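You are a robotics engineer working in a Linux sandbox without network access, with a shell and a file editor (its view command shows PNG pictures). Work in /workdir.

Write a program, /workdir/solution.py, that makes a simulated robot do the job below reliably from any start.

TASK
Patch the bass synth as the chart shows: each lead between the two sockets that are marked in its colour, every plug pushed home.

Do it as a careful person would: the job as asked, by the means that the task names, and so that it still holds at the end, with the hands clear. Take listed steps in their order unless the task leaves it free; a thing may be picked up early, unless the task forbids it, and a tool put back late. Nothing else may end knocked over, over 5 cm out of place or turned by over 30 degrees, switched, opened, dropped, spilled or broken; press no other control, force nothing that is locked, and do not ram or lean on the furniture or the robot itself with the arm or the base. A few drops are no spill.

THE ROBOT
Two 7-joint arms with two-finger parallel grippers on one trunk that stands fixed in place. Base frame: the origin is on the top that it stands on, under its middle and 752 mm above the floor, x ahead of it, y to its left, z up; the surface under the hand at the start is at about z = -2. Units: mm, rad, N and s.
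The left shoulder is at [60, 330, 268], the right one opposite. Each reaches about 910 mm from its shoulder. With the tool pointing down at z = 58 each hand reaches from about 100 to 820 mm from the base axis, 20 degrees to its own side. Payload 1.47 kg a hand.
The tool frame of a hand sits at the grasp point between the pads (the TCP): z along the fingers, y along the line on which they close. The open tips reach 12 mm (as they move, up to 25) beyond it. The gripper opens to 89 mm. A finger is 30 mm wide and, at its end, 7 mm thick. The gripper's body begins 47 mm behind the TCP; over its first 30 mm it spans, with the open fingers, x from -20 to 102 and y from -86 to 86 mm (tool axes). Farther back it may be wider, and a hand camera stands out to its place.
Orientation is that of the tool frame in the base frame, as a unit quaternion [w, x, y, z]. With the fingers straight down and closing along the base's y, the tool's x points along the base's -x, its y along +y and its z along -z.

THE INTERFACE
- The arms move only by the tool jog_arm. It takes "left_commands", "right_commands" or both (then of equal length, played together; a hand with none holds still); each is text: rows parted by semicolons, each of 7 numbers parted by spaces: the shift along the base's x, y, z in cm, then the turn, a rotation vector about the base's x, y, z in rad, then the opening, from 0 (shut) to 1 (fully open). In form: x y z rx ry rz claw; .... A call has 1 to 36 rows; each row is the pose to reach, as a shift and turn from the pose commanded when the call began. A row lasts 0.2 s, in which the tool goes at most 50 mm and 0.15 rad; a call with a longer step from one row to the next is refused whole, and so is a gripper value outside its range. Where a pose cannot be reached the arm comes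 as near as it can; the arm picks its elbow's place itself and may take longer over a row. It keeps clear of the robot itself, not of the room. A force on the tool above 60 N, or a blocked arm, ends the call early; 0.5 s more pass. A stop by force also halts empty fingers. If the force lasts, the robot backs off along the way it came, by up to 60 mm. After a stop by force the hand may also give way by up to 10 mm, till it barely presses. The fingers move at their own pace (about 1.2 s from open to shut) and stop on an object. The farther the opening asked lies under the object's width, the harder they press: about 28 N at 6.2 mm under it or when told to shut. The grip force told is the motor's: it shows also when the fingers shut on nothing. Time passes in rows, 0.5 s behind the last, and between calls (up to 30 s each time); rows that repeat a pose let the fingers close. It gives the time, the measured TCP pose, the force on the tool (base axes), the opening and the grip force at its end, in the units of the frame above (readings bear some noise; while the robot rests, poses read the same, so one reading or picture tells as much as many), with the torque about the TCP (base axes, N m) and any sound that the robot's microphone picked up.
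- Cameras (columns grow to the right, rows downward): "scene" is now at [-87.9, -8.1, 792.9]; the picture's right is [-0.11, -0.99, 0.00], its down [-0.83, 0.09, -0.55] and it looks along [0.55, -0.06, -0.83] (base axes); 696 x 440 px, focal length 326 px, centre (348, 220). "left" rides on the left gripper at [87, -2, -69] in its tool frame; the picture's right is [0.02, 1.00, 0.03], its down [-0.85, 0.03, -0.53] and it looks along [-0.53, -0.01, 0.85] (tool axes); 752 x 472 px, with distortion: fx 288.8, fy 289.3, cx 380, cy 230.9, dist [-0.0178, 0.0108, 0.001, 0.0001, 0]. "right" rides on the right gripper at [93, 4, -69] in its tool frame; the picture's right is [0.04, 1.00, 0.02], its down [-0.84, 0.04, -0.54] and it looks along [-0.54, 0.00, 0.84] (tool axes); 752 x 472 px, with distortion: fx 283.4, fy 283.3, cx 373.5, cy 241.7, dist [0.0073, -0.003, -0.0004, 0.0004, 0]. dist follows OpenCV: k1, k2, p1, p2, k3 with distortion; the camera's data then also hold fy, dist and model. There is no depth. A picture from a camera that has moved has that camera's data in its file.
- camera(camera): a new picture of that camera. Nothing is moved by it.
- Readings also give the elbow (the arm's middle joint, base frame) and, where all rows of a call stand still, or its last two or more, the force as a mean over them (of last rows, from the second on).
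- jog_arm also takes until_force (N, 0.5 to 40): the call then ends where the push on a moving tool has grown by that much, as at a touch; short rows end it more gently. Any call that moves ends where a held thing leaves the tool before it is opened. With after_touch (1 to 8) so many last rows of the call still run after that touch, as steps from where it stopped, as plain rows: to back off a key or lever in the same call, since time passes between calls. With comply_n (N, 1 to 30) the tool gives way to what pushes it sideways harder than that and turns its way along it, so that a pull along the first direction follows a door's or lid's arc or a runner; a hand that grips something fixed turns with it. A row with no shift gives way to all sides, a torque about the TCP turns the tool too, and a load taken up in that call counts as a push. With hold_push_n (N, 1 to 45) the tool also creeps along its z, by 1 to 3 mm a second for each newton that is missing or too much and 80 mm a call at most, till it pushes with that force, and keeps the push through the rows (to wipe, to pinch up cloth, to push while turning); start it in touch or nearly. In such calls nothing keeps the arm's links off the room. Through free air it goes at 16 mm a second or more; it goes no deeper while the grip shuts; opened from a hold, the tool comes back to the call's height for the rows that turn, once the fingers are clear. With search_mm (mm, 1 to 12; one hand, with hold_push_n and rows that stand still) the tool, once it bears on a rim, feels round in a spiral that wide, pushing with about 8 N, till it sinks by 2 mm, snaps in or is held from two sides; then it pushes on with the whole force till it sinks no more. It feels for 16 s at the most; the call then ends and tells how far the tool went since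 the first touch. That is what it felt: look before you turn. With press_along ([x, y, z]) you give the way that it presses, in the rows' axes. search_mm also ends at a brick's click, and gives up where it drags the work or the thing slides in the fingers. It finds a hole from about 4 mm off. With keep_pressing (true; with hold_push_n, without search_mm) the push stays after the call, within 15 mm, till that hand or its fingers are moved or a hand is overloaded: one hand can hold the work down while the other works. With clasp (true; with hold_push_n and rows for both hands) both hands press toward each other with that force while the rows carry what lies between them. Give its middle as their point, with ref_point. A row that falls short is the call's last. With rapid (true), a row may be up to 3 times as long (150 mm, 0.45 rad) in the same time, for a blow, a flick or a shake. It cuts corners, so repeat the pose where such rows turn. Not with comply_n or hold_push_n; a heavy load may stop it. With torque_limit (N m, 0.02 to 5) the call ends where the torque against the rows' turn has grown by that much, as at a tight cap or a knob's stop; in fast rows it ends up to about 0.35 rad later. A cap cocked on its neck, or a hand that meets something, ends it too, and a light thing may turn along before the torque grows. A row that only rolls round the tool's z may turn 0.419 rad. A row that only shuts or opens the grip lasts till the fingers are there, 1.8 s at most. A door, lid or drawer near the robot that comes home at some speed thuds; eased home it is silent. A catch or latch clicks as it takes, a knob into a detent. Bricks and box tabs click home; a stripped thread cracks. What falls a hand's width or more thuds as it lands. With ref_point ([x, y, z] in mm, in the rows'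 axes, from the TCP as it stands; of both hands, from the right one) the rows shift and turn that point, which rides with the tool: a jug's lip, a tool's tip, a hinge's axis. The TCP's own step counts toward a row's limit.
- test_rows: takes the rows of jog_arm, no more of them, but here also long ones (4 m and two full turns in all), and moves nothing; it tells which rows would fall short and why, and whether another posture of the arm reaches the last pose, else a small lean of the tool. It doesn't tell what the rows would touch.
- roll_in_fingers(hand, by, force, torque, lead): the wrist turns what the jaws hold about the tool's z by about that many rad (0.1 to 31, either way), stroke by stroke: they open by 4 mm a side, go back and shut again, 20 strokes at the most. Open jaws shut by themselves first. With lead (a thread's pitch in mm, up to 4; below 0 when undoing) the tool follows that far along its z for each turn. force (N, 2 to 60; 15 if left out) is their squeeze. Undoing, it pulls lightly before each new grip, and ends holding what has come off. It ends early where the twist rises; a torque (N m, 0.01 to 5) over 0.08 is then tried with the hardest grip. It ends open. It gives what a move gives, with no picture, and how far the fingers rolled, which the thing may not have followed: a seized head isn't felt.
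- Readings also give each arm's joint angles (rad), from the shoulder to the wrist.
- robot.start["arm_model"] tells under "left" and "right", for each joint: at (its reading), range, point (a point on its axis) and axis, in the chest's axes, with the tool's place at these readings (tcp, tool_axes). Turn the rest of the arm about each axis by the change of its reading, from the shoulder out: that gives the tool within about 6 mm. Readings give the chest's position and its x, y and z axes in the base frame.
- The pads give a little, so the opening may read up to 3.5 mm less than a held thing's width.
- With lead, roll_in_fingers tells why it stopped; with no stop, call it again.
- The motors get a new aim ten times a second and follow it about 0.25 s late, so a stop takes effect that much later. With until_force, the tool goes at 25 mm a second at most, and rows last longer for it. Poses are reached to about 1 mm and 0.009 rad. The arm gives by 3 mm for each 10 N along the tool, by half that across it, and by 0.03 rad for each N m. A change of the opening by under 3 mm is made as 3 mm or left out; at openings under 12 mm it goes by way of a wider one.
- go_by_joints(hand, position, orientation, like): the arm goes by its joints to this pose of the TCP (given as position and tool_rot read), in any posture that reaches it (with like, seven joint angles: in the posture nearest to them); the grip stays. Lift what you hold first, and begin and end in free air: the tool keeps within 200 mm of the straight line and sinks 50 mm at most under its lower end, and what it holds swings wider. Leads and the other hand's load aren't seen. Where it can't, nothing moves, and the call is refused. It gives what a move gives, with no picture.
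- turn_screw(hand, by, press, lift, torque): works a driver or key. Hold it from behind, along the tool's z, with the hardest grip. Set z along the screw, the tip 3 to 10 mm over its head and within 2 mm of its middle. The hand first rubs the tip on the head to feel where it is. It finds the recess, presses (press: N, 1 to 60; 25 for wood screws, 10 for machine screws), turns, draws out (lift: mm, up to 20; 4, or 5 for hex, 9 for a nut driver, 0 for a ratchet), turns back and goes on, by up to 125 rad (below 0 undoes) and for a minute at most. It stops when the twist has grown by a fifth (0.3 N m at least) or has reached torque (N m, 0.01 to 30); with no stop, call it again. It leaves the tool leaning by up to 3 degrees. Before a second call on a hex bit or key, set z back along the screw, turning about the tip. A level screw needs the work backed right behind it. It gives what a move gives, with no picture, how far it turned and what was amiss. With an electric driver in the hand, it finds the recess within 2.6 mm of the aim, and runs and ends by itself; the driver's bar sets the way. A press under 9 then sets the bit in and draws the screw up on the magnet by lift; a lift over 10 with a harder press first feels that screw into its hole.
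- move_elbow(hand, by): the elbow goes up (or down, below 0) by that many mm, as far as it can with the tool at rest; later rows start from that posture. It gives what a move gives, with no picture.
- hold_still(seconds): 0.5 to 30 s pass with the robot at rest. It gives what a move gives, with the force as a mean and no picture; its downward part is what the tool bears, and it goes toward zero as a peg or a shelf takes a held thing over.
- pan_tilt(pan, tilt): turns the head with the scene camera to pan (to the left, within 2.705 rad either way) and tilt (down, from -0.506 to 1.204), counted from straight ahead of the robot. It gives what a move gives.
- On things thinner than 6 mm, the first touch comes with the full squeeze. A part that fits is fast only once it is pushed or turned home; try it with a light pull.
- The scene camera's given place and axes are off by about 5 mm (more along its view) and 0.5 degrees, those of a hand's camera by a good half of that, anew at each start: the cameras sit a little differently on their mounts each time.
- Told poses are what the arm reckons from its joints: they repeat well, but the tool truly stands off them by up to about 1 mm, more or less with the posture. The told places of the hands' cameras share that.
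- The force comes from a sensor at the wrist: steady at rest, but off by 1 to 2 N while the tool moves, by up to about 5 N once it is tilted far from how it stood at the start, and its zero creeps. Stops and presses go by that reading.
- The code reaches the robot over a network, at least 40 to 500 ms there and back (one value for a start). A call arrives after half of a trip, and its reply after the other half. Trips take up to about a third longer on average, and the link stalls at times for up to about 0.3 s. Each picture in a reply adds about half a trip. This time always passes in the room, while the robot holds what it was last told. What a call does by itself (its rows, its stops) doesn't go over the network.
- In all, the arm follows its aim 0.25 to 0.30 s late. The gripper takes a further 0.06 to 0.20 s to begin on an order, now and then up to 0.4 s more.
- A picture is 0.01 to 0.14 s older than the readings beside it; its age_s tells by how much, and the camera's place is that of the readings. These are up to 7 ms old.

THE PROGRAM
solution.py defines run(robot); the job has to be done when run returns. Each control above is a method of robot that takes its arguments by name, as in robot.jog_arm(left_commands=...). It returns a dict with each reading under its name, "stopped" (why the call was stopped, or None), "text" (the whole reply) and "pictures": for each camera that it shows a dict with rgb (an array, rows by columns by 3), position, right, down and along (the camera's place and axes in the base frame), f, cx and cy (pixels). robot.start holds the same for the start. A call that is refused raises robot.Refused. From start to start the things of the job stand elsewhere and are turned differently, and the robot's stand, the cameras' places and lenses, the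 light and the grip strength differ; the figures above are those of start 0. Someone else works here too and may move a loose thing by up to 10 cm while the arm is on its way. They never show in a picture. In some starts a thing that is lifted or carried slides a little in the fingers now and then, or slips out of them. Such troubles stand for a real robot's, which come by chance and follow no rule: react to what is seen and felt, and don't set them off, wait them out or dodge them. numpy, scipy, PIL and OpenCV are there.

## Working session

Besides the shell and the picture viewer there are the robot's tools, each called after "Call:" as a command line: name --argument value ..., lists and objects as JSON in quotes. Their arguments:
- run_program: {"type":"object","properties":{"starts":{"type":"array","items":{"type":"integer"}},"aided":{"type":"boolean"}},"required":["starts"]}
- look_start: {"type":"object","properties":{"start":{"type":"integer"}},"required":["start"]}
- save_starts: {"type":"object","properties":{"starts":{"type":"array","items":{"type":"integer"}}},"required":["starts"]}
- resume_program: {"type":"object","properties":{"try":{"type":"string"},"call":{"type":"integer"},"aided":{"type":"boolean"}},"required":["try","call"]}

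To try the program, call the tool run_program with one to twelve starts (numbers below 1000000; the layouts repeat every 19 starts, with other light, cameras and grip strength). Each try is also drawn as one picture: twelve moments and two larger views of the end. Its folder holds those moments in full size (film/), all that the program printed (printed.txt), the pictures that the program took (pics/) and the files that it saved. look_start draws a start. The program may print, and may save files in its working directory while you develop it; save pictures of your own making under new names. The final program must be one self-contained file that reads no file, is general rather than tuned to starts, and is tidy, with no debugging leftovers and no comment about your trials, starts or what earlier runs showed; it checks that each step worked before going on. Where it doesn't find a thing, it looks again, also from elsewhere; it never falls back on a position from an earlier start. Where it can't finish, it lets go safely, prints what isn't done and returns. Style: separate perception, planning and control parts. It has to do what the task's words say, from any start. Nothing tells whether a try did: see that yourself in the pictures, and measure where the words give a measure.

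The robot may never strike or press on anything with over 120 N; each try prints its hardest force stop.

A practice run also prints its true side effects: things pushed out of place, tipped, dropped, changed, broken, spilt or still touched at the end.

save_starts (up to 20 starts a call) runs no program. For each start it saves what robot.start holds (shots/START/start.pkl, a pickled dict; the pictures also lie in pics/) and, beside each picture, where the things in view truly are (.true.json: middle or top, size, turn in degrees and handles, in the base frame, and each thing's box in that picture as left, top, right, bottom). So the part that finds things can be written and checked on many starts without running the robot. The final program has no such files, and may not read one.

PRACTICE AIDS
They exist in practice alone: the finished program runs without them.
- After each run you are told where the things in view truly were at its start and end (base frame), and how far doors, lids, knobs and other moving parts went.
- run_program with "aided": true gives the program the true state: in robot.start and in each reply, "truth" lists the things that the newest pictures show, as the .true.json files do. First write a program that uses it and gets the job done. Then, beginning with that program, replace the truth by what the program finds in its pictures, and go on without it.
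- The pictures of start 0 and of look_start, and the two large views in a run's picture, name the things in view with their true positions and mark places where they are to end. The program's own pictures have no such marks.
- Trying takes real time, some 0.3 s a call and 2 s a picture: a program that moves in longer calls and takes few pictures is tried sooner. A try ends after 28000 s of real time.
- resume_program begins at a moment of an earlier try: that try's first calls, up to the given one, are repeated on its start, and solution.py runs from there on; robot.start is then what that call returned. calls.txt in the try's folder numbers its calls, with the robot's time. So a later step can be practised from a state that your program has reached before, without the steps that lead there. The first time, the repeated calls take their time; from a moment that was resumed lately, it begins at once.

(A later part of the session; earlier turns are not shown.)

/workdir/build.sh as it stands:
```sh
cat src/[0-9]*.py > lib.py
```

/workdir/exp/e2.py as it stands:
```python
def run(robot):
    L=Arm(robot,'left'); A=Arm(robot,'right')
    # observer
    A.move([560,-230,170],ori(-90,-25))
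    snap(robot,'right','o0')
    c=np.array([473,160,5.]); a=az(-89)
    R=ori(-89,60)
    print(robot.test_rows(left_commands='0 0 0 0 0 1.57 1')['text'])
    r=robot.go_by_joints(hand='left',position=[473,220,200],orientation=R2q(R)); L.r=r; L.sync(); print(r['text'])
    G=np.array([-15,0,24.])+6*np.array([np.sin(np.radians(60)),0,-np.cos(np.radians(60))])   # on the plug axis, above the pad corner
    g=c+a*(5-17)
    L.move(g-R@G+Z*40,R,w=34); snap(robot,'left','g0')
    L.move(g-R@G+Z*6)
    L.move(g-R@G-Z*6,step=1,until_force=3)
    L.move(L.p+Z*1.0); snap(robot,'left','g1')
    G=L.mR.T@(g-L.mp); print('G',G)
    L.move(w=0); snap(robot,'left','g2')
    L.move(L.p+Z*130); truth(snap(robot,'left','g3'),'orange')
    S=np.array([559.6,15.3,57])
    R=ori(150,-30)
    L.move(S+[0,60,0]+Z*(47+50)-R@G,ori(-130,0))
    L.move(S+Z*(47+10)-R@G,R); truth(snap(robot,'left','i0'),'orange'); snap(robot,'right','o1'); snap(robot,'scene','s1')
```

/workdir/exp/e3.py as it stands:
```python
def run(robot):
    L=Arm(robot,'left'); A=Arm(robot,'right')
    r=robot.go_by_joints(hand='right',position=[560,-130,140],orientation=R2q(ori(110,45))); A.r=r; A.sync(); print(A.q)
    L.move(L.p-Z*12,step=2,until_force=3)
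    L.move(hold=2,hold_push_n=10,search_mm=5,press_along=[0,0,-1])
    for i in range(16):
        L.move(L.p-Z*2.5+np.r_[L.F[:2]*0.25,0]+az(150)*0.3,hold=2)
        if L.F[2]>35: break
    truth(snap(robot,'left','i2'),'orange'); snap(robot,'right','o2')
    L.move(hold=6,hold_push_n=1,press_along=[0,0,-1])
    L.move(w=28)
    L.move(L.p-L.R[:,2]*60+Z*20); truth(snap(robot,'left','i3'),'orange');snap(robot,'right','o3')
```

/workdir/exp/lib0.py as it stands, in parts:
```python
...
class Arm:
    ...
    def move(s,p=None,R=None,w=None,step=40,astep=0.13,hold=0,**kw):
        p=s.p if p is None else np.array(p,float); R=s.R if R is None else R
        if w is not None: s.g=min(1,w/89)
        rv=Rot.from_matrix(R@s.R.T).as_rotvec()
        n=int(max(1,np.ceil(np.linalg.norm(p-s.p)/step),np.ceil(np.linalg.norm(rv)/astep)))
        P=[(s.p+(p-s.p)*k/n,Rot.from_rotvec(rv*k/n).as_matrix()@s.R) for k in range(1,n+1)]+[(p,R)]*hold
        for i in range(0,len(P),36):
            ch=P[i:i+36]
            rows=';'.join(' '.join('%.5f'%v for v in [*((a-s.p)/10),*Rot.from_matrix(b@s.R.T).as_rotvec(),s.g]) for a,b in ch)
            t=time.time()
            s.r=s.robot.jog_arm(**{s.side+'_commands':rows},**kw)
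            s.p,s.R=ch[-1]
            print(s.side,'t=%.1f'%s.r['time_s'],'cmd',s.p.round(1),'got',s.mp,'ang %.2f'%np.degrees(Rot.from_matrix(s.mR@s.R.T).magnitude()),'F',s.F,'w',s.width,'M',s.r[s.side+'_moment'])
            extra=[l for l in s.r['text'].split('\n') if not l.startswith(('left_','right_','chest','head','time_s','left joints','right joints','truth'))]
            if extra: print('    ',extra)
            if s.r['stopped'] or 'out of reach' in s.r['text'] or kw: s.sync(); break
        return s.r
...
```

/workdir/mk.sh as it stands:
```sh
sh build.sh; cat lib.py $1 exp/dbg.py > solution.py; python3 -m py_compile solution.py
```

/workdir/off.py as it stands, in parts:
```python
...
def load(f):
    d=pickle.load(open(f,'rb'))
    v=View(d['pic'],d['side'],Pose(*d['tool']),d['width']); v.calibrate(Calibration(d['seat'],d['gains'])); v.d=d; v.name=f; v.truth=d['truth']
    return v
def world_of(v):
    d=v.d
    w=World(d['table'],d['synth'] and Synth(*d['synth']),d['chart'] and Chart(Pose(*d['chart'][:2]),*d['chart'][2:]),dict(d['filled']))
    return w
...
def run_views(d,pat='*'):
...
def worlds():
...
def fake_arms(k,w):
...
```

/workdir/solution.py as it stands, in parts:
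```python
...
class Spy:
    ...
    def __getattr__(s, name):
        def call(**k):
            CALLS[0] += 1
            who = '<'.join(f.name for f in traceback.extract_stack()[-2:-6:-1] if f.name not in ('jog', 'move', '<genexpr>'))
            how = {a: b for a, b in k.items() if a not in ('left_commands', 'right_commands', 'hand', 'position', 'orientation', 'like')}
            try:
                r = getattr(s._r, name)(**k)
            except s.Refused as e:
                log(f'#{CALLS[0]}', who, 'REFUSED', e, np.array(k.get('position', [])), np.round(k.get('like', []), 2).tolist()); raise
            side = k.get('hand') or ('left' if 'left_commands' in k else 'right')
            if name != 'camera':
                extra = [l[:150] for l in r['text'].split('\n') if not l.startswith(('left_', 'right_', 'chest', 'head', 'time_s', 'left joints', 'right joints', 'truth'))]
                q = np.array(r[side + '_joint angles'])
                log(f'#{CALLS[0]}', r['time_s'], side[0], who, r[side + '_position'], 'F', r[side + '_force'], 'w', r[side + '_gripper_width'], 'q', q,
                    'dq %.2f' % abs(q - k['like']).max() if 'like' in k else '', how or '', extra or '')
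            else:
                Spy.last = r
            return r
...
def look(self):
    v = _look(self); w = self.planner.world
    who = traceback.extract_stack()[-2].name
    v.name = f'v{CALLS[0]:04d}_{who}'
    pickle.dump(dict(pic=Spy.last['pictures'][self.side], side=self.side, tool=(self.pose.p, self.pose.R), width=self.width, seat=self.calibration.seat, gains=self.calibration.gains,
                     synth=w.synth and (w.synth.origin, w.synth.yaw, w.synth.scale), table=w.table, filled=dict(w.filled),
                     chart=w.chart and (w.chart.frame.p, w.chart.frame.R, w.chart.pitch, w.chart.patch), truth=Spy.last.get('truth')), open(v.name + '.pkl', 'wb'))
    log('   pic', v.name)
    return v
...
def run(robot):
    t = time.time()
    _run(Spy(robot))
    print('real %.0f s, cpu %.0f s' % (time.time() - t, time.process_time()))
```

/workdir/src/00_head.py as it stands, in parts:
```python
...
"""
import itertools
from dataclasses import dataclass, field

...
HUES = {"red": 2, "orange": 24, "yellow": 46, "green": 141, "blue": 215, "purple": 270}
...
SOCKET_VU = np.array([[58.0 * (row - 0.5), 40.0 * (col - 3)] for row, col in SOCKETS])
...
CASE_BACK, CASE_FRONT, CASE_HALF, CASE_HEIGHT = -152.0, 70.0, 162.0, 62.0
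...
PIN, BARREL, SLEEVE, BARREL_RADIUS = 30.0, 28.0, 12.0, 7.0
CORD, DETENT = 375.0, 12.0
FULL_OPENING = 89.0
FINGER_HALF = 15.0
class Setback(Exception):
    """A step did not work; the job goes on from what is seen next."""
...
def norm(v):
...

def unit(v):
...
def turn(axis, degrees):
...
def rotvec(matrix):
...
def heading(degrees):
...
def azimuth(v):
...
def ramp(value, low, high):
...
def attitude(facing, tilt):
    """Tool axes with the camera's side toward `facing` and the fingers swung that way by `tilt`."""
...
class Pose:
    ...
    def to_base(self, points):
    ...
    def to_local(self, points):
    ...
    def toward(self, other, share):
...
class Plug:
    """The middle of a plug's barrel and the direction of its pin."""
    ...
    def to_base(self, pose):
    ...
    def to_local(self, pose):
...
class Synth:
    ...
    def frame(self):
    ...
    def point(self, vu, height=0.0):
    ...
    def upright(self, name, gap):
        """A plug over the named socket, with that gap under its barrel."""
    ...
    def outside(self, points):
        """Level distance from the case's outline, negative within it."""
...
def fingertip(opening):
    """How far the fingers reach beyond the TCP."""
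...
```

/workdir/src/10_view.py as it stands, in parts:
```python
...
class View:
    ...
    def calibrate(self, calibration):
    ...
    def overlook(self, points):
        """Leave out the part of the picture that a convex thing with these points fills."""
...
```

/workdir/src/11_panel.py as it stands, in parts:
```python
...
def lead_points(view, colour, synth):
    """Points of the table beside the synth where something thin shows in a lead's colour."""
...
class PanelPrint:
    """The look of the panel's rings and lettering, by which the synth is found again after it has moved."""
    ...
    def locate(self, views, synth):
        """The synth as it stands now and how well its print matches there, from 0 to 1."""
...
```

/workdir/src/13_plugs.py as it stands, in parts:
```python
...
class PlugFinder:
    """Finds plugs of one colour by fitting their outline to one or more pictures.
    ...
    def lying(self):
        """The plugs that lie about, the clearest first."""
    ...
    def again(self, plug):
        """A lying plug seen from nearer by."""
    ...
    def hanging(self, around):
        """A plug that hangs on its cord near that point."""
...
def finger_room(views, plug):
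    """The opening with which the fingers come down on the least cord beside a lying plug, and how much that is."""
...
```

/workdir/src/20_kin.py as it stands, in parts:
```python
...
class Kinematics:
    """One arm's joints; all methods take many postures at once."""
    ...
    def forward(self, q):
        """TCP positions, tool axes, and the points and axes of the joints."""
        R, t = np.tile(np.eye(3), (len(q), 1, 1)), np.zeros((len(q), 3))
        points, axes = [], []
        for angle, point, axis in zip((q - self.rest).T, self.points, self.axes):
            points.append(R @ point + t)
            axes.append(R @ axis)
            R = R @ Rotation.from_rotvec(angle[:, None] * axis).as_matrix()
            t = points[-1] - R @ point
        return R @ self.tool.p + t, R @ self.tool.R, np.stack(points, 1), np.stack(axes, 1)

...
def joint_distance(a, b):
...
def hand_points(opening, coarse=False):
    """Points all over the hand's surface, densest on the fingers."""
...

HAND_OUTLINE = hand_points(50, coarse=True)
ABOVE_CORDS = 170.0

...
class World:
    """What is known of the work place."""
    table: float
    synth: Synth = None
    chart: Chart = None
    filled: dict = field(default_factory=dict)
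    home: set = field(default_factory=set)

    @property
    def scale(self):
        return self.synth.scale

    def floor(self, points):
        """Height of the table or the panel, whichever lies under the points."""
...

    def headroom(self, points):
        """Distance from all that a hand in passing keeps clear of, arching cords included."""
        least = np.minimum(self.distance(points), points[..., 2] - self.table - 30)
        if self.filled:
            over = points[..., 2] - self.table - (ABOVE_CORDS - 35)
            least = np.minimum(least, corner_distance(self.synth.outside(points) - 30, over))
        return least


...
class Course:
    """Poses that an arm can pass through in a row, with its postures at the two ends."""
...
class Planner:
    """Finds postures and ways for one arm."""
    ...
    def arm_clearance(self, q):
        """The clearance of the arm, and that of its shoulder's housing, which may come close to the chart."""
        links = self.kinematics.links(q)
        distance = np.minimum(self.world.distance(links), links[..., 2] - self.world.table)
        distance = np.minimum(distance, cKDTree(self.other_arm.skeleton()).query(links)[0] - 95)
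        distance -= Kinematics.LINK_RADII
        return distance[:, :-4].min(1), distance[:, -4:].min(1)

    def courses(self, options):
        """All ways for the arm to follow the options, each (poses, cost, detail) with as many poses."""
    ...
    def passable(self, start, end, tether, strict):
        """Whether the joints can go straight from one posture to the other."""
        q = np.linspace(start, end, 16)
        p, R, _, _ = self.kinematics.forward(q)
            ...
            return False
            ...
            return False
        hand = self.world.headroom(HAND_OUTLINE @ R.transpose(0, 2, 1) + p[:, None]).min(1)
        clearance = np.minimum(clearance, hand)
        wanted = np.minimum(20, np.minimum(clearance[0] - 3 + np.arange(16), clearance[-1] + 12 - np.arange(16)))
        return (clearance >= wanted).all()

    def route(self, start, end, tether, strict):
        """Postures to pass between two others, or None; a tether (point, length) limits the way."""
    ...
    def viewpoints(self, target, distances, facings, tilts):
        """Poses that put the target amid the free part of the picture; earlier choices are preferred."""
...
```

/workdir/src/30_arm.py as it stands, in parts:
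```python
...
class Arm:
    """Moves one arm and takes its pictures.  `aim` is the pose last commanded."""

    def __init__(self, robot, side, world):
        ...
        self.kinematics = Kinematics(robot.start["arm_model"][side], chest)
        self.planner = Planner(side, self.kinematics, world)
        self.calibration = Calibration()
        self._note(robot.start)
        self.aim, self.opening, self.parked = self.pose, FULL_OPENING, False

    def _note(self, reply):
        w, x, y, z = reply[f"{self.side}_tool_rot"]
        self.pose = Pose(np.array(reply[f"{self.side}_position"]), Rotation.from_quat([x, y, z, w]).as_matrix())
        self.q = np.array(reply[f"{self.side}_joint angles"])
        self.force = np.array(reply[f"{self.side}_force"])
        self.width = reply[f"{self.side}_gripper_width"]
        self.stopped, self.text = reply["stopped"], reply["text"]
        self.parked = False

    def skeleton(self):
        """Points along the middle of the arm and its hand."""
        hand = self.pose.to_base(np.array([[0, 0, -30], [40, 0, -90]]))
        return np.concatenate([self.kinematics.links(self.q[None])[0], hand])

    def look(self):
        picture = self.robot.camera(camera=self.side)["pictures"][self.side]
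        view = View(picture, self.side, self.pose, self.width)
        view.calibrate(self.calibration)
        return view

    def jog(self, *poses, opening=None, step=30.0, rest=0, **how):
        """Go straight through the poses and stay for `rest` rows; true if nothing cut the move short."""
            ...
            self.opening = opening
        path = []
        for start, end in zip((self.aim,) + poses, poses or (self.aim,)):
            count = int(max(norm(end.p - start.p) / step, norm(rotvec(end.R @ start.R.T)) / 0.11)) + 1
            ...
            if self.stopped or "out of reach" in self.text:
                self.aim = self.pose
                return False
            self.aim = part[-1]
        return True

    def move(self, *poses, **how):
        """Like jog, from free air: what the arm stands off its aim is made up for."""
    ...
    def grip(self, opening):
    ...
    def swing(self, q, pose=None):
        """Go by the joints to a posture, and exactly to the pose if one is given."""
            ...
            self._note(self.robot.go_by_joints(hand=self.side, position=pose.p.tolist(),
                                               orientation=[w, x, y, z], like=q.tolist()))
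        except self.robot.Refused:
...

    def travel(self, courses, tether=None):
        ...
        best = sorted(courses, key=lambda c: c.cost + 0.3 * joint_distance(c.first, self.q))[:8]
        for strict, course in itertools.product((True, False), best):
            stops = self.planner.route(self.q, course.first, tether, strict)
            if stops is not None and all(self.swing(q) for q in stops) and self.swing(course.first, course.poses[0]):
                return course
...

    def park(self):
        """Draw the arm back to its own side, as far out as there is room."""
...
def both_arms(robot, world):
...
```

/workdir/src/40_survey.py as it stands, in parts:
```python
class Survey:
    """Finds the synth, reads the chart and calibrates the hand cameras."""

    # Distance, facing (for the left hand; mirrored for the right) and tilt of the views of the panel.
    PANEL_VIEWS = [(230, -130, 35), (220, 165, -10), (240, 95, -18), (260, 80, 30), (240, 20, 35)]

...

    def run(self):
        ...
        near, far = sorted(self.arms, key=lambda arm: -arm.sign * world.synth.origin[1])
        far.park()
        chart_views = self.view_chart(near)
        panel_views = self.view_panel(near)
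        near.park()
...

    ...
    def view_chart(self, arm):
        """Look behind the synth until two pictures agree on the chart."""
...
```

```bash
cd /workdir && python3 - <<'EOF'
def sub(f,a,b,n=1):
    s=open(f).read(); assert a in s,(f,a); open(f,'w').write(s.replace(a,b,n))
f='src/20_kin.py'
sub(f,'HAND_OUTLINE = hand_points(50, coarse=True)\n','HAND_OUTLINE, HAND_SURFACE = hand_points(50, coarse=True), hand_points(24)\n')
sub(f,'filled: dict = field(default_factory=dict)','filled: set = field(default_factory=set)')
sub(f,'    """What is known of the work place."""','    """What is known of the work place; `filled` are the sockets with a plug in them, `home` or not."""')
sub(f,'''    def headroom(self, points):''','''    def room(self, pose, socket=None):
        """The clearance of a hand that works down among the things, on the plug in that socket if one is named."""
        points = pose.to_base(HAND_SURFACE)
        others = replace(self, filled=self.filled - {socket})
        return min(others.distance(points).min(), points[:, 2].min() - self.table + 5)

    def headroom(self, points):''')
sub(f,'''        hand = self.world.headroom(HAND_OUTLINE @ R.transpose(0, 2, 1) + p[:, None]).min(1)
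        clearance = np.minimum(clearance, hand)
''','''        hand = HAND_OUTLINE @ R.transpose(0, 2, 1) + p[:, None]
        clearance = np.minimum(clearance, np.minimum(self.world.headroom(hand), self.other_arm.distance(hand)).min(1))
''')
sub(f,'''cKDTree(self.other_arm.skeleton()).query(links)[0] - 95)''','''self.other_arm.distance(links) - 20)''')
sub('src/00_head.py','import dataclass, field','import dataclass, field, replace')

f='src/30_arm.py'
sub(f,'''        self.stopped, self.text = reply["stopped"], reply["text"]
        self.parked = False

    def skeleton(self):
        """Points along the middle of the arm and its hand."""
        hand = self.pose.to_base(np.array([[0, 0, -30], [40, 0, -90]]))
        return np.concatenate([self.kinematics.links(self.q[None])[0], hand])
''','''        self.stopped, self.text = reply["stopped"], reply["text"]
        if self.width < 3:
            self.held = None

    def distance(self, points):
        """How far the points are from this arm and its hand, less a margin."""
        links = norm(points[..., None, :] - self.kinematics.links(self.q[None])[0]) - Kinematics.LINK_RADII
        return np.minimum(links.min(-1), cKDTree(self.pose.to_base(HAND_OUTLINE)).query(points)[0]) - 15

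    def wait(self, seconds):
        self._note(self.robot.hold_still(seconds=seconds))
''')
sub(f,'''        view.calibrate(self.calibration)
        return view''','''        view.calibrate(self.calibration)
        if self.planner.world.chart:
            view.overlook(self.planner.world.chart.drawing)
        return view''')
sub(f,'''`aim` is the pose last commanded."""''','''

    `aim` is the pose last commanded, `held` the plug in the fingers, in the tool's frame.
    """''')
sub(f,'pictures.  \n','pictures.\n')
sub(f,'self.planner = Planner(','self.planner = PlugPlanner(')
sub(f,'self.aim, self.opening, self.parked = self.pose, FULL_OPENING, False','self.aim, self.opening, self.held, self.parked = self.pose, FULL_OPENING, None, False')
sub(f,'''        path = []
''','''        path, self.parked = [], False
''')
sub(f,'''        self.aim = self.pose
        return not self.stopped

    def travel''','''        self.aim, self.parked = self.pose, False
        return not self.stopped

    def glide(self, q, pose=None):
        """Like swing, but gently enough for a lead that hangs from the fingers."""
        p, R, _, _ = self.kinematics.forward(np.linspace(self.q, q, 9)[1:])
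        poses = list(map(Pose, p, R))
        return self.move(*poses[:-1], pose or poses[-1], step=14)

    def travel''')
sub(f,'''        for strict, course in itertools''','''        go = self.glide if self.held else self.swing
        for strict, course in itertools''')
sub(f,'all(self.swing(q) for q in stops) and self.swing(course.first','all(go(q) for q in stops) and go(course.first')

f='src/40_survey.py'
sub(f,'[(230, -130, 35), (220, 165, -10), (240, 95, -18), (260, 80, 30), (240, 20, 35)]','[(200, -130, 35), (190, 165, -10), (310, 95, -12), (210, 80, 30), (310, 20, 30)]')
sub(f,'''        far.park()
        chart_views = self.view_chart(near)
''','''        if far.pose.p[1] * far.sign < 300:
            far.park()
        chart_views = self.view_chart(near)
        far.parked = False
        far.park()
''')
EOF
cat > src/21_plan.py <<'EOF'


def seat(lean, depth):
    """A plug in the tool's frame, its pin `lean` degrees from x toward z and its axis `depth` within the fingers."""
    cos, sin = np.cos(np.radians(lean)), np.sin(np.radians(lean))
    axis, inward = np.array([cos, 0, sin]), np.array([sin, 0, -cos]) * np.sign(cos)
    corner = np.array([-FINGER_HALF * np.sign(round(inward[0], 3)), 0, fingertip(0)])
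    return Plug(corner + depth * inward + 1.5 * axis, axis)


def hand_on(plug, held, facing, roll=0.0):
    """The tool's pose in which the plug sits as `held`, with the camera's side toward `facing`."""
    across = turn(plug.axis, roll) @ heading(facing - 90)
    across = unit(across - (across @ plug.axis) * plug.axis)
    R = np.c_[plug.axis, across, np.cross(plug.axis, across)] @ np.c_[held.axis, Y, np.cross(held.axis, Y)].T
    return Pose(plug.centre - R @ held.centre, R)


def can_stand(held):
    """Whether a plug so held can be stood upright with the hand clear of the panel."""
    return held.axis[0] > 0 and held.axis[2] > 0.8 and held.quality > 0


CATCH_SEAT, PUSH_SEAT = seat(58, 13.5), seat(70, 14.5)
PASSING_GAP = 135.0


@dataclass
class Grasp:
    """A way to take a lying plug."""
    plug: Plug
    held: Plug
    roll: float

    @property
    def pose(self):
        return hand_on(self.plug, self.held, azimuth(self.plug.axis) + 180 * (self.held.axis[0] < 0), self.roll)

    @property
    def away(self):
        """The direction in which the hand leaves the plug, square to it."""
        return self.pose.R @ np.cross(Y, self.held.axis) * np.sign(self.held.axis[0])


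class PlugPlanner(Planner):
    """The courses by which an arm can do each step with a plug."""

    def grasps(self, plugs, views, tried):
        """From high above down onto one of the lying plugs; poses like those tried before are avoided."""
        world, options = self.world, []
        for plug in plugs:
            flat = plug.axis[2] == 0
            clutter = finger_room(views, plug)[1]
            for lean, roll in itertools.product((60, 56, 30, 0, -30, 150, 180, 210),
                                                (0, 8, -8) if flat else range(-160, 181, 20)):
                grasp = Grasp(plug, seat(lean, BARREL_RADIUS * world.scale - 0.7 if flat else 7), roll)
                grasp.held.quality = 1.0
                pose = grasp.pose
                hover = pose.shifted(45 * grasp.away)
                if pose.R[2, 2] > -0.3 or min(world.room(pose.shifted(3 * Z)), world.room(hover)) < 4.5:
                    continue
                cost = 4 * (not can_stand(grasp.held)) + 0.3 * (lean == 56) + (14 if flat else 2) * abs(pose.R[2, 1])
                cost += 14 * clutter + 8 * max(0.85 - plug.quality, 0)
                cost += sum(1 + 3 * (norm(rotvec(old.R @ pose.R.T)) < 0.3)
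                            for old in tried if norm(old.p - pose.p) < 25)
                high = hover.shifted(max(world.table + ABOVE_CORDS - hover.p[2], 20) * Z)
                options.append(([high, hover, pose], cost, grasp))
        return self.courses(sorted(options, key=lambda option: option[1])[:30])

    def dangles(self, held, pose, spot):
        """Up from the pose with the plug in hand, and across until the lead's other plug hangs at the spot."""
        options = []
        for facing, tilt, flip in itertools.product(range(-30, 121, 30), (45, 60, 75, 90), (0, 1)):
            R = attitude(-self.sign * facing + 180 * flip, -tilt if flip else tilt)
            pin = R @ held.axis
            bend = np.arccos(np.clip(pin[2], -1, 1)) / (np.pi / 2)
            if bend > 1.2:
                continue
            hang = 75 * bend * heading(azimuth(pin)) + (CORD + BARREL + 2 * SLEEVE - 37 * bend ** 2) * Z
            end = Pose(spot + self.world.scale * hang - R @ held.centre, R)
            for share in (1, 0.75, 0.5):
                hoisted = end.shifted(share * (pose.p - end.p) * [1, 1, 0])
                options.append(([hoisted, end], 2 * (1 - share) + abs(facing - 60) / 90, None))
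        return self.courses(options)

    def at_socket(self, held, socket, gap, way_in):
        """Through the poses `way_in(pose)` to the pose with the plug that far above home in the socket."""
        synth, options = self.world.synth, []
        for aside in range(-150, 61, 6):
            facing = synth.yaw + 180 + self.sign * aside
            pose = hand_on(synth.upright(socket, gap), held, facing)
            room = self.world.room(pose, socket)
            if room > 4:
                options.append((way_in(pose) + [pose], abs(aside) / 45 + 2 * ramp(room, 11, 4), facing))
        return self.courses(options)

    def standbys(self, held, pose, socket):
        """To where a plug in hand waits, out of the way, while its twin is put into the socket."""
        options = []
        for share, aside, height in itertools.product((0, 0.3), (170, 140, 200), (240, 220)):
            place = self.world.synth.socket(socket) + self.world.scale * np.array([30, self.sign * aside, height])
            R = pose.toward(Pose(pose.p, attitude(-90 * self.sign, 60)), share).R
            options.append(([Pose(place - R @ held.centre, R)], share + abs(aside - 170) / 60 - height / 100, None))
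        return self.courses(options)

    def set_downs(self, held, anchor):
        """Down with the plug in hand onto the table or the panel, near the anchor (a point and a distance)."""
        world, options = self.world, []
        places = [(v, u) for u in (-300, -240, 240, 300) for v in (-130, -70, -10)] + [(-65, u) for u in (-80, 0, 80)]
        for centre, yaw in itertools.product(world.synth.point(places), range(0, 360, 45)):
            for rise in (3, 25, 50):
                centre[2] = world.floor(centre) + BARREL_RADIUS * world.scale + rise
                plug = Plug(centre.copy(), heading(world.synth.yaw + yaw))
                pose = Grasp(plug, held, 0).pose
                if norm(centre - anchor[0]) < anchor[1] and world.room(pose) > 6:
                    awkward = world.room(Grasp(plug, seat(60, 6), 0).pose) < 6
                    cost = rise / 15 + 2 * awkward + 2 * (world.synth.outside(centre) < 0)
                    high = pose.shifted((world.table + ABOVE_CORDS + 50 - pose.p[2]) * Z)
                    options.append(([high, pose], cost + norm(centre - anchor[0]) / 150, None))
                    break
        return self.courses(options)
EOF
cat > src/50_hand.py <<'EOF'


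class Handling:
    """The single steps with the plugs of one lead.  Each checks its own result and raises Setback if it failed."""

    LOOSE_GRIP = 8.0

    def __init__(self, world, panel, colour):
        self.world, self.panel, self.colour = world, panel, colour
        self.barrel = 2 * BARREL_RADIUS * world.scale
        self.tried = []

    def finder(self, *views):
        return PlugFinder(views, self.colour, self.world)

    def follow_synth(self, *views):
        """Find the synth anew in the pictures; tells how far it has moved."""
        before = self.world.synth.point(SOCKET_VU)
        synth, match = self.panel.locate(views, self.world.synth)
        if match > 0.55:
            self.world.synth = synth
        return norm(self.world.synth.point(SOCKET_VU) - before).max()

    def close_on(self, arm, held):
        """Shut the fingers and note how the plug sits in them."""
        arm.grip(0)
        if abs(arm.width - self.barrel) > 2.2:
            self.let_go(arm)
            raise Setback(f"the fingers did not close on the {self.colour} plug alone")
        arm.held = Plug(held.centre * [1, 0, 1], unit(held.axis * [1, 0, 1]), 1.0)

    def let_go(self, arm):
        arm.grip(max(arm.width, self.barrel) + self.LOOSE_GRIP)
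        arm.held = None

    def check_seat(self, arm, view):
        """See whether the plug has slid in the fingers."""
        if not arm.held:
            raise Setback(f"the {self.colour} plug slipped out of the fingers")
        plug = arm.held.to_base(arm.pose)
        seen = self.finder(view).shifted(plug, [plug.axis, np.cross(plug.axis, arm.pose.R[:, 1])], [12, 8])
        arm.held = self.finder(view).shifted(plug, [plug.axis], [12]).to_local(arm.pose)

    def pick_up(self, arm, courses):
        arm.grip(56)
        course = arm.travel(courses)
        grasp = course.detail
        self.tried.append(grasp.pose)
        if not arm.move(course.poses[1], until_force=4):
            raise Setback("something is in the way above the plug")
        view = arm.look()
        plug = self.finder(view).again(grasp.plug)
        if plug.quality < 0.62 or norm(plug.centre - grasp.plug.centre) > 10:
            raise Setback(f"the {self.colour} plug is not where it was seen")
        grasp = replace(grasp, plug=plug)
        arm.grip(finger_room([view], plug)[0])
        if arm.move(grasp.pose.shifted(15 * grasp.away), step=8):
            if not arm.move(grasp.pose.shifted(-5 * grasp.away), step=1.2, until_force=3):
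                arm.move(arm.pose.shifted(0.8 * grasp.away))
        self.close_on(arm, plug.to_local(arm.pose))
        self.tried.pop()
        arm.move(arm.pose.shifted(15 * grasp.away), course.poses[0], until_force=4)

    def pull_out(self, arm, socket):
        """Take a plug that only stands in its socket out again."""
        self.reach_round(arm, socket, CATCH_SEAT, DETENT)
        self.close_on(arm, CATCH_SEAT)
        if not arm.move(arm.pose.shifted(120 * Z), step=3, until_force=6):
            self.let_go(arm)
            raise Setback(f"the {self.colour} plug sticks in its socket")
        self.world.filled.discard(socket)

    def hand_over(self, holder, catcher, socket):
        """The holder lets the lead's free plug hang over the panel, and the catcher takes it there."""
        world = self.world
        spot = world.synth.upright(socket, PASSING_GAP).centre
        catcher.park()
        dangle = holder.travel(holder.planner.dangles(holder.held, holder.pose, spot))
        holder.move(dangle.poses[1], step=10)
        if not holder.held:
            raise Setback(f"the {self.colour} lead slipped out of the fingers")

        def way_in(pose):
            back, passing = heading(azimuth(pose.R[:, 0])), pose.shifted((PASSING_GAP - DETENT) * Z)
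            return [passing.shifted(65 * back + 65 * Z + aside * pose.R[:, 1]) for aside in (40, -40)] + [passing]

        catcher.grip(FULL_OPENING)
        course = catcher.travel(catcher.planner.at_socket(CATCH_SEAT, socket, DETENT, way_in))
        views = [catcher.look()]
        catcher.move(course.poses[1])
        views.append(catcher.look())
        self.catch(catcher, self.finder(*views).hanging(spot), course.detail)

    def catch(self, arm, plug, facing):
        if plug.quality < 0.6:
            raise Setback(f"no {self.colour} plug hangs under the hand")
        pose = hand_on(plug, CATCH_SEAT, facing)
        arm.move(pose.shifted(40 * heading(facing)), opening=50)
        arm.move(pose, step=10)
        self.close_on(arm, CATCH_SEAT)

    def stand(self, arm, socket, tether):
        """Feel the plug in hand into the socket, as far as it goes lightly, and let it stand there."""
        world = self.world
        course = arm.travel(arm.planner.at_socket(
            arm.held, socket, DETENT, lambda pose: [pose.shifted((PASSING_GAP - DETENT) * Z)]), tether)
        view = arm.look()
        self.check_seat(arm, view)
        if self.follow_synth(view) > 12:
            raise Setback("the synth has moved")
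        pin = PIN * world.scale
        touch = hand_on(world.synth.upright(socket, pin), arm.held, course.detail)
        if not arm.move(touch.shifted(8 * Z), until_force=4):
            raise Setback("something is in the way above the socket")
        arm.look()
        arm.move(touch.shifted(-8 * Z), step=1.5, until_force=3)
        arm.jog(rest=2, hold_push_n=10, search_mm=5, press_along=[0, 0, -1])
        if touch.p[2] - arm.pose.p[2] < 0.42 * pin:
            arm.move(touch.shifted(20 * Z))
            raise Setback(f"the {self.colour} plug did not find its hole")
        world.filled.add(socket)
        self.let_go(arm)
        return course.detail

    def gap_under(self, view, socket):
        """How far the plug in the socket stands above home, or None if it doesn't show."""
        plug = self.finder(view).shifted(self.world.synth.upright(socket, 9), [Z, view.camera.R[:, 0]], [13, 3])
        return plug.centre[2] - self.world.synth.upright(socket, 0).centre[2] if plug.quality > 0.55 else None

    def reach_round(self, arm, socket, held, last_gap):
        """Bring the open fingers round a standing plug from its side, under its arching cord."""
        def way_in(pose):
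            beside = pose.shifted((DETENT - last_gap) * Z + 20 * heading(azimuth(pose.R[:, 0])))
            return [beside.shifted(-130 * pose.R[:, 2]), beside]

        arm.grip(FULL_OPENING)
        course = arm.travel(arm.planner.at_socket(held, socket, last_gap, way_in))
        view = arm.look()
        if self.follow_synth(view) > 12:
            raise Setback("the synth has moved")
        self.gap_under(view, socket)
        arm.grip(self.barrel + self.LOOSE_GRIP + 2)
        beside = way_in(hand_on(self.world.synth.upright(socket, last_gap), held, course.detail))[1]
        around = hand_on(self.world.synth.upright(socket, DETENT), held, course.detail)
        if not (arm.move(beside, until_force=5) and arm.move(around, step=3, until_force=4)):
            raise Setback(f"something is in the way of the {self.colour} plug")
        return course.detail

    def push_home(self, arm, socket, facing):
        """With the open fingers round a standing plug: grip it and push it straight down until it snaps in."""
        arm.move(hand_on(self.world.synth.upright(socket, DETENT), PUSH_SEAT, facing), step=4)
        gap = self.gap_under(arm.look(), socket)
        if gap is not None and abs(gap - DETENT) > 2:
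            arm.move(arm.pose.shifted((gap - DETENT) * Z), step=4)
        idle = arm.force
        self.close_on(arm, PUSH_SEAT)
        top, snapped = arm.pose.p[2], False
        for _ in range(26):
            load = arm.force - idle
            if load[2] > (27 if snapped else 50) or top - arm.pose.p[2] > DETENT + 4:
                break
            arm.jog(arm.aim.shifted(0.25 * load * [1, 1, 0] - 2.5 * Z), rest=2)
            snapped |= "snap" in arm.text
        arm.jog(arm.pose, step=8, rest=1)
        self.let_go(arm)
        gap = self.gap_under(arm.look(), socket)
        if not (snapped if gap is None else gap < 2.5):
            raise Setback(f"the {self.colour} plug is not home yet")
        self.world.home.add(socket)

    def back_out(self, arm):
        """Draw the open fingers off a plug and up out of the cords."""
        beside = arm.pose.shifted(20 * heading(azimuth(arm.pose.R[:, 0])) + 8 * Z)
        arm.move(beside, beside.shifted(-135 * arm.pose.R[:, 2]), until_force=4)
EOF
cat > src/60_job.py <<'EOF'


class Lead:
    """Gets one lead into its sockets, choosing each step by where its two plugs are."""

    SETBACKS = 12
    # Where a lead is looked for, in panel coordinates.
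    PLACES = [(v, side * u) for v, u in ((-70, 290), (-170, 420), (-50, 60), (20, 400), (-260, 280))
              for side in (1, -1)]

    def __init__(self, arms, world, panel, colour, last_seen):
        self.arms, self.world, self.colour, self.last_seen = arms, world, colour, last_seen
        self.sockets = world.chart.patch[colour]
        self.steps = Handling(world, panel, colour)

    def patch(self):
        setbacks = 0
        while not self.world.home.issuperset(self.sockets) and setbacks < self.SETBACKS:
            try:
                self.next_step()
            except Setback as setback:
                print(f"{self.colour} lead: {setback}")
                setbacks += 1
                self.rise()

    def next_step(self):
        world, steps = self.world, self.steps
        holders = sorted((arm for arm in self.arms if arm.held), key=lambda arm: arm.pose.p[2])
        empty = [socket for socket in self.sockets if socket not in world.filled]
        loose = [socket for socket in self.sockets if socket in world.filled - world.home]
        if not empty:
            arm = self.free_arm(world.synth.socket(loose[0]))
            steps.push_home(arm, loose[0], steps.reach_round(arm, loose[0], PUSH_SEAT, 0))
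            steps.back_out(arm)
        elif len(holders) == len(empty):
            self.plug_in(holders, empty)
        elif holders:
            catcher = holders[0].planner.other_arm
            steps.hand_over(holders[0], catcher, self.first_of(empty, catcher))
        elif loose:
            steps.pull_out(self.free_arm(world.synth.socket(loose[0])), loose[0])
        else:
            steps.pick_up(*self.find_loose_plug())

    @staticmethod
    def first_of(sockets, arm):
        """The front socket is filled first, as the hands lean back; else the one on the arm's side."""
        return max(sockets, key=lambda socket: (socket[0], arm.sign * socket[1]))

    def plug_in(self, holders, empty):
        arm, steps = holders[0], self.steps
        socket = self.first_of(empty, arm)
        if not can_stand(arm.held):
            self.set_down(arm)
            return
        for other in holders[1:]:
            other.travel(other.planner.standbys(other.held, other.pose, socket), self.tether(other))
        facing = steps.stand(arm, socket, self.tether(arm))
        if len(empty) == 1:
            steps.push_home(arm, socket, facing)
        steps.back_out(arm)
        if len(holders) > 1:
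            arm.park()

    def tether(self, arm):
        """The point to which the cord ties the plug in this hand, and how far it reaches from there."""
        other = arm.planner.other_arm
        ends = [self.world.synth.upright(socket, 40).centre for socket in self.sockets if socket in self.world.filled]
        ends += [other.pose.p] if other.held else []
        return (ends[0], 0.78 * CORD * self.world.scale) if ends else None

    def set_down(self, arm):
        tether = self.tether(arm)
        course = arm.travel(arm.planner.set_downs(arm.held, tether or (self.last_seen, 600)), tether)
        arm.move(course.poses[1], until_force=3)
        self.steps.let_go(arm)
        arm.move(course.poses[0], until_force=4)

    def free_arm(self, point):
        """The arm to work alone at that point: the one that is there already, or else the nearer one."""
        arm = min(self.arms, key=lambda arm: norm(arm.pose.p - point))
        arm.planner.other_arm.park()
        return arm

    def find_loose_plug(self):
        """Look over one place after another until a plug shows that can be taken; gives the arm and its courses."""
        places = self.world.synth.point(self.PLACES, -CASE_HEIGHT)
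        for place in sorted(places, key=lambda place: norm(place - self.last_seen)):
            arm = max(self.arms, key=lambda arm: arm.sign * place[1])
            arm.planner.other_arm.park()
            arm.grip(FULL_OPENING)
            views = []
            for shift in np.outer([1, -1], [30, 45 * arm.sign, 0]):
                with suppress(Setback):
                    facings = arm.sign * np.array([0, -25, 25, 60, -60])
                    arm.travel(arm.planner.viewpoints(place + shift, [340, 380], facings, [20, 10]))
                    views.append(arm.look())
            if views:
                self.steps.follow_synth(*views)
                plugs = self.steps.finder(*views).lying()[:2]
                plugs = [plug for plug in plugs if plug.quality > max(0.6, plugs[0].quality - 0.2)]
                if courses := arm.planner.grasps(plugs, views, self.steps.tried):
                    self.last_seen = place
                    return arm, courses
        raise Setback("no plug shows that a hand can take")

    def rise(self):
        """After a setback, bring the hands up out of the things."""
        for arm in self.arms:
            arm.wait(0.5)
            lack = self.world.table + ABOVE_CORDS + 40 - arm.pose.p[2]
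            if lack > 0:
                arm.move(arm.pose.shifted(lack * Z), until_force=5)


def next_colour(world, colours):
    """The lead whose plugs will stand in the way of the fewest sockets still to be filled."""
    patch = world.chart.patch

    def hindered(colour):
        waiting = {socket for other in colours if other != colour for socket in patch[other]}
        return sum((1, col) in waiting for row, col in patch[colour] if row == 0)

    return min(colours, key=lambda colour: (hindered(colour), -abs(patch[colour][0][1] - patch[colour][1][1])))


def run(robot):
    world = World(table=0.0)
    arms = both_arms(robot, world)
    views = Survey(robot, arms, world).run()
    panel = PanelPrint(views, world.synth)
    colours = list(world.chart.patch)
    while colours:
        colour = next_colour(world, colours)
        colours.remove(colour)
        points = np.concatenate([lead_points(view, colour, world.synth) for view in views])
        Lead(arms, world, panel, colour, np.median(points, 0) if len(points) else world.synth.origin).patch()
EOF
cat > exp/dbg.py <<'EOF'


# ---- development instrumentation (not part of the final program)
import pickle, time, sys, traceback
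np.set_printoptions(suppress=True, precision=1, linewidth=200)
LOG = open("log.txt", "w")
def log(*a):
    print(*a, file=LOG, flush=True)
CALLS = [0]
class Spy:
    def __init__(s, robot):
        s._r = robot; s.start = robot.start; s.Refused = robot.Refused
    def __getattr__(s, name):
        def call(**k):
            CALLS[0] += 1
            who = '<'.join([f.name for f in traceback.extract_stack()[-2:-8:-1] if f.name not in ('jog', 'move', '<genexpr>', 'wrapped', 'next_step', 'patch', 'run')][:3])
            how = {a: b for a, b in k.items() if a not in ('left_commands', 'right_commands', 'hand', 'position', 'orientation', 'like', 'press_along')}
            try:
                r = getattr(s._r, name)(**k)
            except s.Refused as e:
                log(f'#{CALLS[0]}', who, 'REFUSED', e, np.array(k.get('position', [])), np.round(k.get('like', []), 2).tolist()); raise
            side = k.get('hand') or ('left' if 'left_commands' in k else 'right')
            Spy.time = r['time_s']
            if name != 'camera':
                extra = [l.replace("; the commanded pose now lies on the row's line, as far along as the tool got", '').replace('the force on the tool changed by as much as was asked', 'FORCE')[:170] for l in r['text'].split('\n') if not l.startswith(('left_', 'right_', 'chest', 'head', 'time_s', 'left joints', 'right joints', 'truth'))]
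                q = np.array(r[side + '_joint angles'])
                log(f'#{CALLS[0]}', r['time_s'], side[0], who, r[side + '_position'], 'F', r[side + '_force'], 'w', r[side + '_gripper_width'], *(('q', q) if 'travel' in who else ()),
                    'dq %.2f' % abs(q - k['like']).max() if 'like' in k else '', how or '', extra or '')
            else:
                Spy.last = r
            return r
        return call
_look = Arm.look
def look(self):
    v = _look(self); w = self.planner.world
    who = [f.name for f in traceback.extract_stack()[:-1] if f.name[0] != '<'][-1]
    v.name = f'v{CALLS[0]:04d}_{who}'
    pickle.dump(dict(pic=Spy.last['pictures'][self.side], side=self.side, tool=(self.pose.p, self.pose.R), width=self.width, seat=self.calibration.seat, gains=self.calibration.gains, hues=self.calibration.hues,
                     synth=w.synth and (w.synth.origin, w.synth.yaw, w.synth.scale), table=w.table, filled=set(w.filled), time=Spy.time, q=self.q, held=self.held and (self.held.centre, self.held.axis),
                     chart=w.chart and (w.chart.frame.p, w.chart.frame.R, w.chart.pitch, w.chart.patch), truth=Spy.last.get('truth')), open(v.name + '.pkl', 'wb'))
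    log('   pic', v.name, Spy.time)
    return v
Arm.look = look
def show(x):
    if isinstance(x, Plug): return 'Plug(%s %s q%.2f)' % (x.centre, np.round(x.axis, 2).tolist(), x.quality)
    if isinstance(x, Synth): return 'Synth(%s %.1f)' % (x.origin, x.yaw)
    if isinstance(x, Grasp): return 'Grasp(%s lean %.0f roll %d)' % (show(x.plug), np.degrees(np.arctan2(x.held.axis[2], x.held.axis[0])), x.roll)
    if isinstance(x, Course): return 'Course(cost %.1f %s q %s z %s)' % (x.cost, show(x.detail), x.first, x.poses[0].R[:, 2])
    if isinstance(x, (list, tuple)): return '[' + ' '.join(map(show, x)) + ']' if len(x) < 5 else f'<{len(x)}>'
    if isinstance(x, (float, np.floating)): return '%.2f' % x
    if isinstance(x, (View, Pose)) or callable(x): return ''
    if isinstance(x, Arm): return x.side
    return str(x)
def trace(cls, name, args=False):
    f = getattr(cls, name, None)
    if f is None: return
    def wrapped(self, *a, **k):
        try: r = f(self, *a, **k)
        except Setback as e:
            log('   !!', name, e); raise
        if name != 'next_step': log('   >', name, *(map(show, a) if args else ()), '=', show(r))
        return r
    setattr(cls, name, wrapped)
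for n in ('lying', 'again', 'hanging'): trace(PlugFinder, n, n == 'hanging')
_shifted = PlugFinder.shifted
def shifted(self, plug, d, sp):
    r = _shifted(self, plug, d, sp); log('   > shifted', np.array(d) @ (r.centre - plug.centre), 'q%.2f' % r.quality); return r
PlugFinder.shifted = shifted
trace(PanelPrint, 'locate'); trace(Arm, 'travel'); trace(Handling, 'gap_under', True); trace(Lead, 'next_step')
_patch = Lead.patch
def patch(self):
    log('=====', self.colour); r = _patch(self); print(self.colour, 'done' if self.world.home.issuperset(self.sockets) else 'NOT DONE', CALLS[0], Spy.time); return r
Lead.patch = patch
_run = run
def run(robot):
    t = time.time()
    try: _run(Spy(robot))
    except Exception: log(traceback.format_exc()); print(traceback.format_exc()[-400:])
    print('real %.0f s, cpu %.0f s' % (time.time() - t, time.process_time()))
EOF
cat > exp/e6.py <<'EOF'
Lead.SETBACKS=2
_catch=Handling.catch
def catch(self,arm,plug,facing):
    for i in range(14):
        v=arm.look(); self.finder(v).shifted(plug,[v.camera.R[:,0],Z,heading(facing)],[30,3,0]); 
        if i%4==3: arm.wait(3)
    return _catch(self,arm,plug,facing)
Handling.catch=catch
def run(robot):
    world = World(table=0.0)
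    arms = both_arms(robot, world)
    views = Survey(robot, arms, world).run()
    panel = PanelPrint(views, world.synth)
    colour='orange' if world.synth.origin[1]<-40 else 'yellow'
    points = np.concatenate([lead_points(view, colour, world.synth) for view in views])
    Lead(arms, world, panel, colour, np.median(points, 0) if len(points) else world.synth.origin).patch()
EOF
sed -i 's/^import itertools/import itertools\nfrom contextlib import suppress/' src/00_head.py
sed -i "s/Calibration(d\['seat'\],d\['gains'\]))/Calibration(d['seat'],d['gains'],d.get('hues',HUES)))/; s/dict(d\['filled'\])/set(d['filled'])/" off.py
cat > t4.py <<'EOF'
from off import *
W=worlds()
for k in map(int,sys.argv[1:]):
    w=W[k]; vs,_=run_views(glob.glob(f'runs/01[12]_start{k}')[-1],'*run')
    for c in HUES:
        arms=fake_arms(k,w); A=arms[0] if c in('blue','orange','purple') else arms[1]; B=A.planner.other_arm
        V=[v for v in vs if v.side==A.side]
        if not V: continue
        t=time.time()
        ps=PlugFinder(V,c,w).lying()[:2]
        def go(arm,cs,tether=None):
            best=sorted(cs,key=lambda c:c.cost+0.3*joint_distance(c.first,arm.q))[:8]
            for strict,c in itertools.product((1,0),best):
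                st=arm.planner.route(arm.q,c.first,tether,strict)
                if st is not None:
                    s='%d/%.1f/d%.1f/%d%s'%(len(cs),c.cost,joint_distance(c.first,arm.q),len(st),'' if strict else 'L'); arm.q,arm.pose=c.last,c.poses[-1]; return c,s
            raise Setback(str(len(cs)))
        out=[]
        try:
            g,s=go(A,A.planner.grasps(ps,V,[])); h=g.detail.held; out+=['grasp',s,'lean %.0f'%np.degrees(np.arctan2(h.axis[2],h.axis[0]))]
            A.q,A.pose=g.first,g.poses[0]
            so=Lead.first_of(w.chart.patch[c],B); s2=[x for x in w.chart.patch[c] if x!=so][0]
            d,s=go(A,A.planner.dangles(h,A.pose,w.synth.upright(so,PASSING_GAP).centre)); out+=['dangle',s,d.poses[0].R[:,2]]
            b,s=go(B,B.planner.at_socket(CATCH_SEAT,so,12,lambda p:[p.shifted(123*Z)])); B.q,B.pose=b.first,b.poses[0]; out+=['catch',s,'%.0f'%b.detail]
            d,s=go(A,A.planner.standbys(h,A.pose,so),(B.pose.p,290)); out+=['sb',s]
            P=fake_arms(k,w)[B.sign<0]; B.q,B.pose=P.q,P.pose
            b,s=go(A,A.planner.at_socket(h,s2,12,lambda p:[p.shifted(123*Z)]),(w.synth.upright(so,40).centre,290)); out+=['ins',s,'%.0f'%b.detail]
        except Setback as e: out+=['FAIL',e]
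        print(k,c[0],*out,'%.0fs'%(time.time()-t))
EOF
python3 t4.py 0 2 8
```

```text
0 r grasp 34/0.4/d2.7/0 lean 60 dangle 77/0.6/d3.0/0 [ 0.4  0.6 -0.7] catch 51/0.0/d2.0/0 178 sb 23/-2.4/d1.5/0 ins 46/0.0/d1.3/0 178 1s
0 o grasp 30/0.4/d1.8/0 lean 60 dangle 66/0.2/d1.0/0 [ 0.5 -0.9 -0. ] catch 51/0.0/d1.9/0 178 sb 28/-2.4/d1.2/0 ins 48/0.0/d2.0/1 178 6s
0 y grasp 35/0.5/d2.2/0 lean 60 dangle 90/0.1/d1.4/0 [ 0.4  0.6 -0.7] catch 46/0.0/d2.1/1 178 sb 15/-2.4/d1.4/0 ins 48/0.0/d1.3/0 178 1s
0 g grasp 25/1.4/d2.9/0 lean 60 dangle 66/0.4/d3.2/0 [ 0.4  0.8 -0.5] catch 50/0.0/d2.0/0 178 sb 24/-2.4/d1.4/0 ins 47/0.0/d1.5/0 178 1s
0 b grasp 30/0.9/d1.7/0 lean 60 dangle 80/0.3/d1.1/0 [ 0.5 -0.9 -0. ] catch 46/0.0/d2.0/0 178 sb 23/-2.4/d1.1/0 ins 47/0.0/d2.0/1 178 2s
0 p grasp 31/0.0/d1.9/0 lean 60 dangle 31/0.1/d1.0/0 [ 0.5 -0.8 -0.3] catch 51/0.0/d1.8/0 178 sb 22/-2.4/d1.7/0 ins 41/0.0/d2.0/0 178 1s
2 r grasp 24/4.0/d1.0/0 lean 180 dangle 55/0.2/d1.8/0 [ 0.4  0.7 -0.5] catch 48/0.0/d1.8/0 184 sb 18/-2.4/d1.4/0 FAIL 0 1s
2 o grasp 29/0.4/d1.7/0 lean 60 dangle 86/0.2/d1.3/0 [ 0.4 -0.6 -0.7] catch 32/0.1/d2.3/1 184 sb 17/-2.4/d1.3/0 ins 47/0.0/d1.4/0 184 1s
2 y grasp 13/4.0/d1.2/0 lean 180 dangle 42/0.1/d1.7/0 [ 0.4  0.7 -0.5] catch 47/0.0/d1.9/0 184 sb 18/-2.4/d1.3/0 FAIL 0 4s
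2 g grasp 22/1.7/d2.4/0 lean 60 dangle 34/0.3/d2.3/0 [ 0.5  0.8 -0.3] catch 56/0.0/d1.8/0 184 sb 22/-2.4/d1.5/0 ins 49/0.0/d1.8/0 184 1s
2 b grasp 25/0.9/d1.7/0 lean 60 dangle 89/0.3/d1.5/0 [ 0.4 -0.6 -0.7] catch 30/0.5/d2.4/1 184 sb 15/-2.4/d1.2/0 ins 51/0.0/d1.4/0 184 1s
2 p grasp 33/0.0/d2.0/0 lean 60 dangle 44/0.1/d1.0/0 [ 0.4 -0.7 -0.5] catch 48/0.0/d2.0/0 184 sb 24/-2.4/d1.4/0 ins 46/0.0/d1.5/0 184 1s
8 r grasp 28/1.6/d2.3/0 lean 60 dangle 51/0.5/d1.6/0 [-0.   0.9 -0.5] catch 99/0.1/d1.9/0L 172 sb 24/-2.4/d1.5/0 ins 49/0.0/d1.5/0 172 3s
8 o grasp 138/1.7/d3.8/0L lean 60 dangle 302/0.8/d1.3/0 [ 0.4 -0.6 -0.7] catch 33/0.3/d2.4/1 184 sb 63/-1.7/d1.1/0 ins 147/0.2/d3.4/1 178 5s
8 y grasp 37/0.5/d2.6/0 lean 60 dangle 57/0.1/d2.2/0 [ 0.4  0.8 -0.5] catch 99/0.0/d1.9/0L 172 sb 25/-2.4/d1.7/0 ins 46/0.0/d1.6/0 172 8s
8 g grasp 31/0.9/d2.4/0 lean 60 dangle 30/0.5/d1.7/0 [-0.   1.  -0.3] catch 112/0.1/d1.9/0L 178 sb 12/-2.4/d1.4/0 ins 43/0.0/d1.7/1 172 3s
8 b grasp 119/2.1/d1.9/0 lean 60 dangle 340/1.1/d2.5/1 [ 0.4 -0.6 -0.7] catch 29/0.9/d2.6/1 202 sb 60/-1.4/d1.0/0 ins 170/0.4/d1.5/0 190 2s
8 p grasp 131/2.0/d4.0/0L lean 60 dangle 103/0.6/d3.1/1 [ 0.8 -0.4 -0.5] catch 54/0.0/d2.0/0 172 sb 113/-2.1/d1.8/0 ins 45/0.0/d2.6/0 172 3s
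```

```bash
cd /workdir && sh mk.sh exp/e6.py
```

```text
(no output)
```

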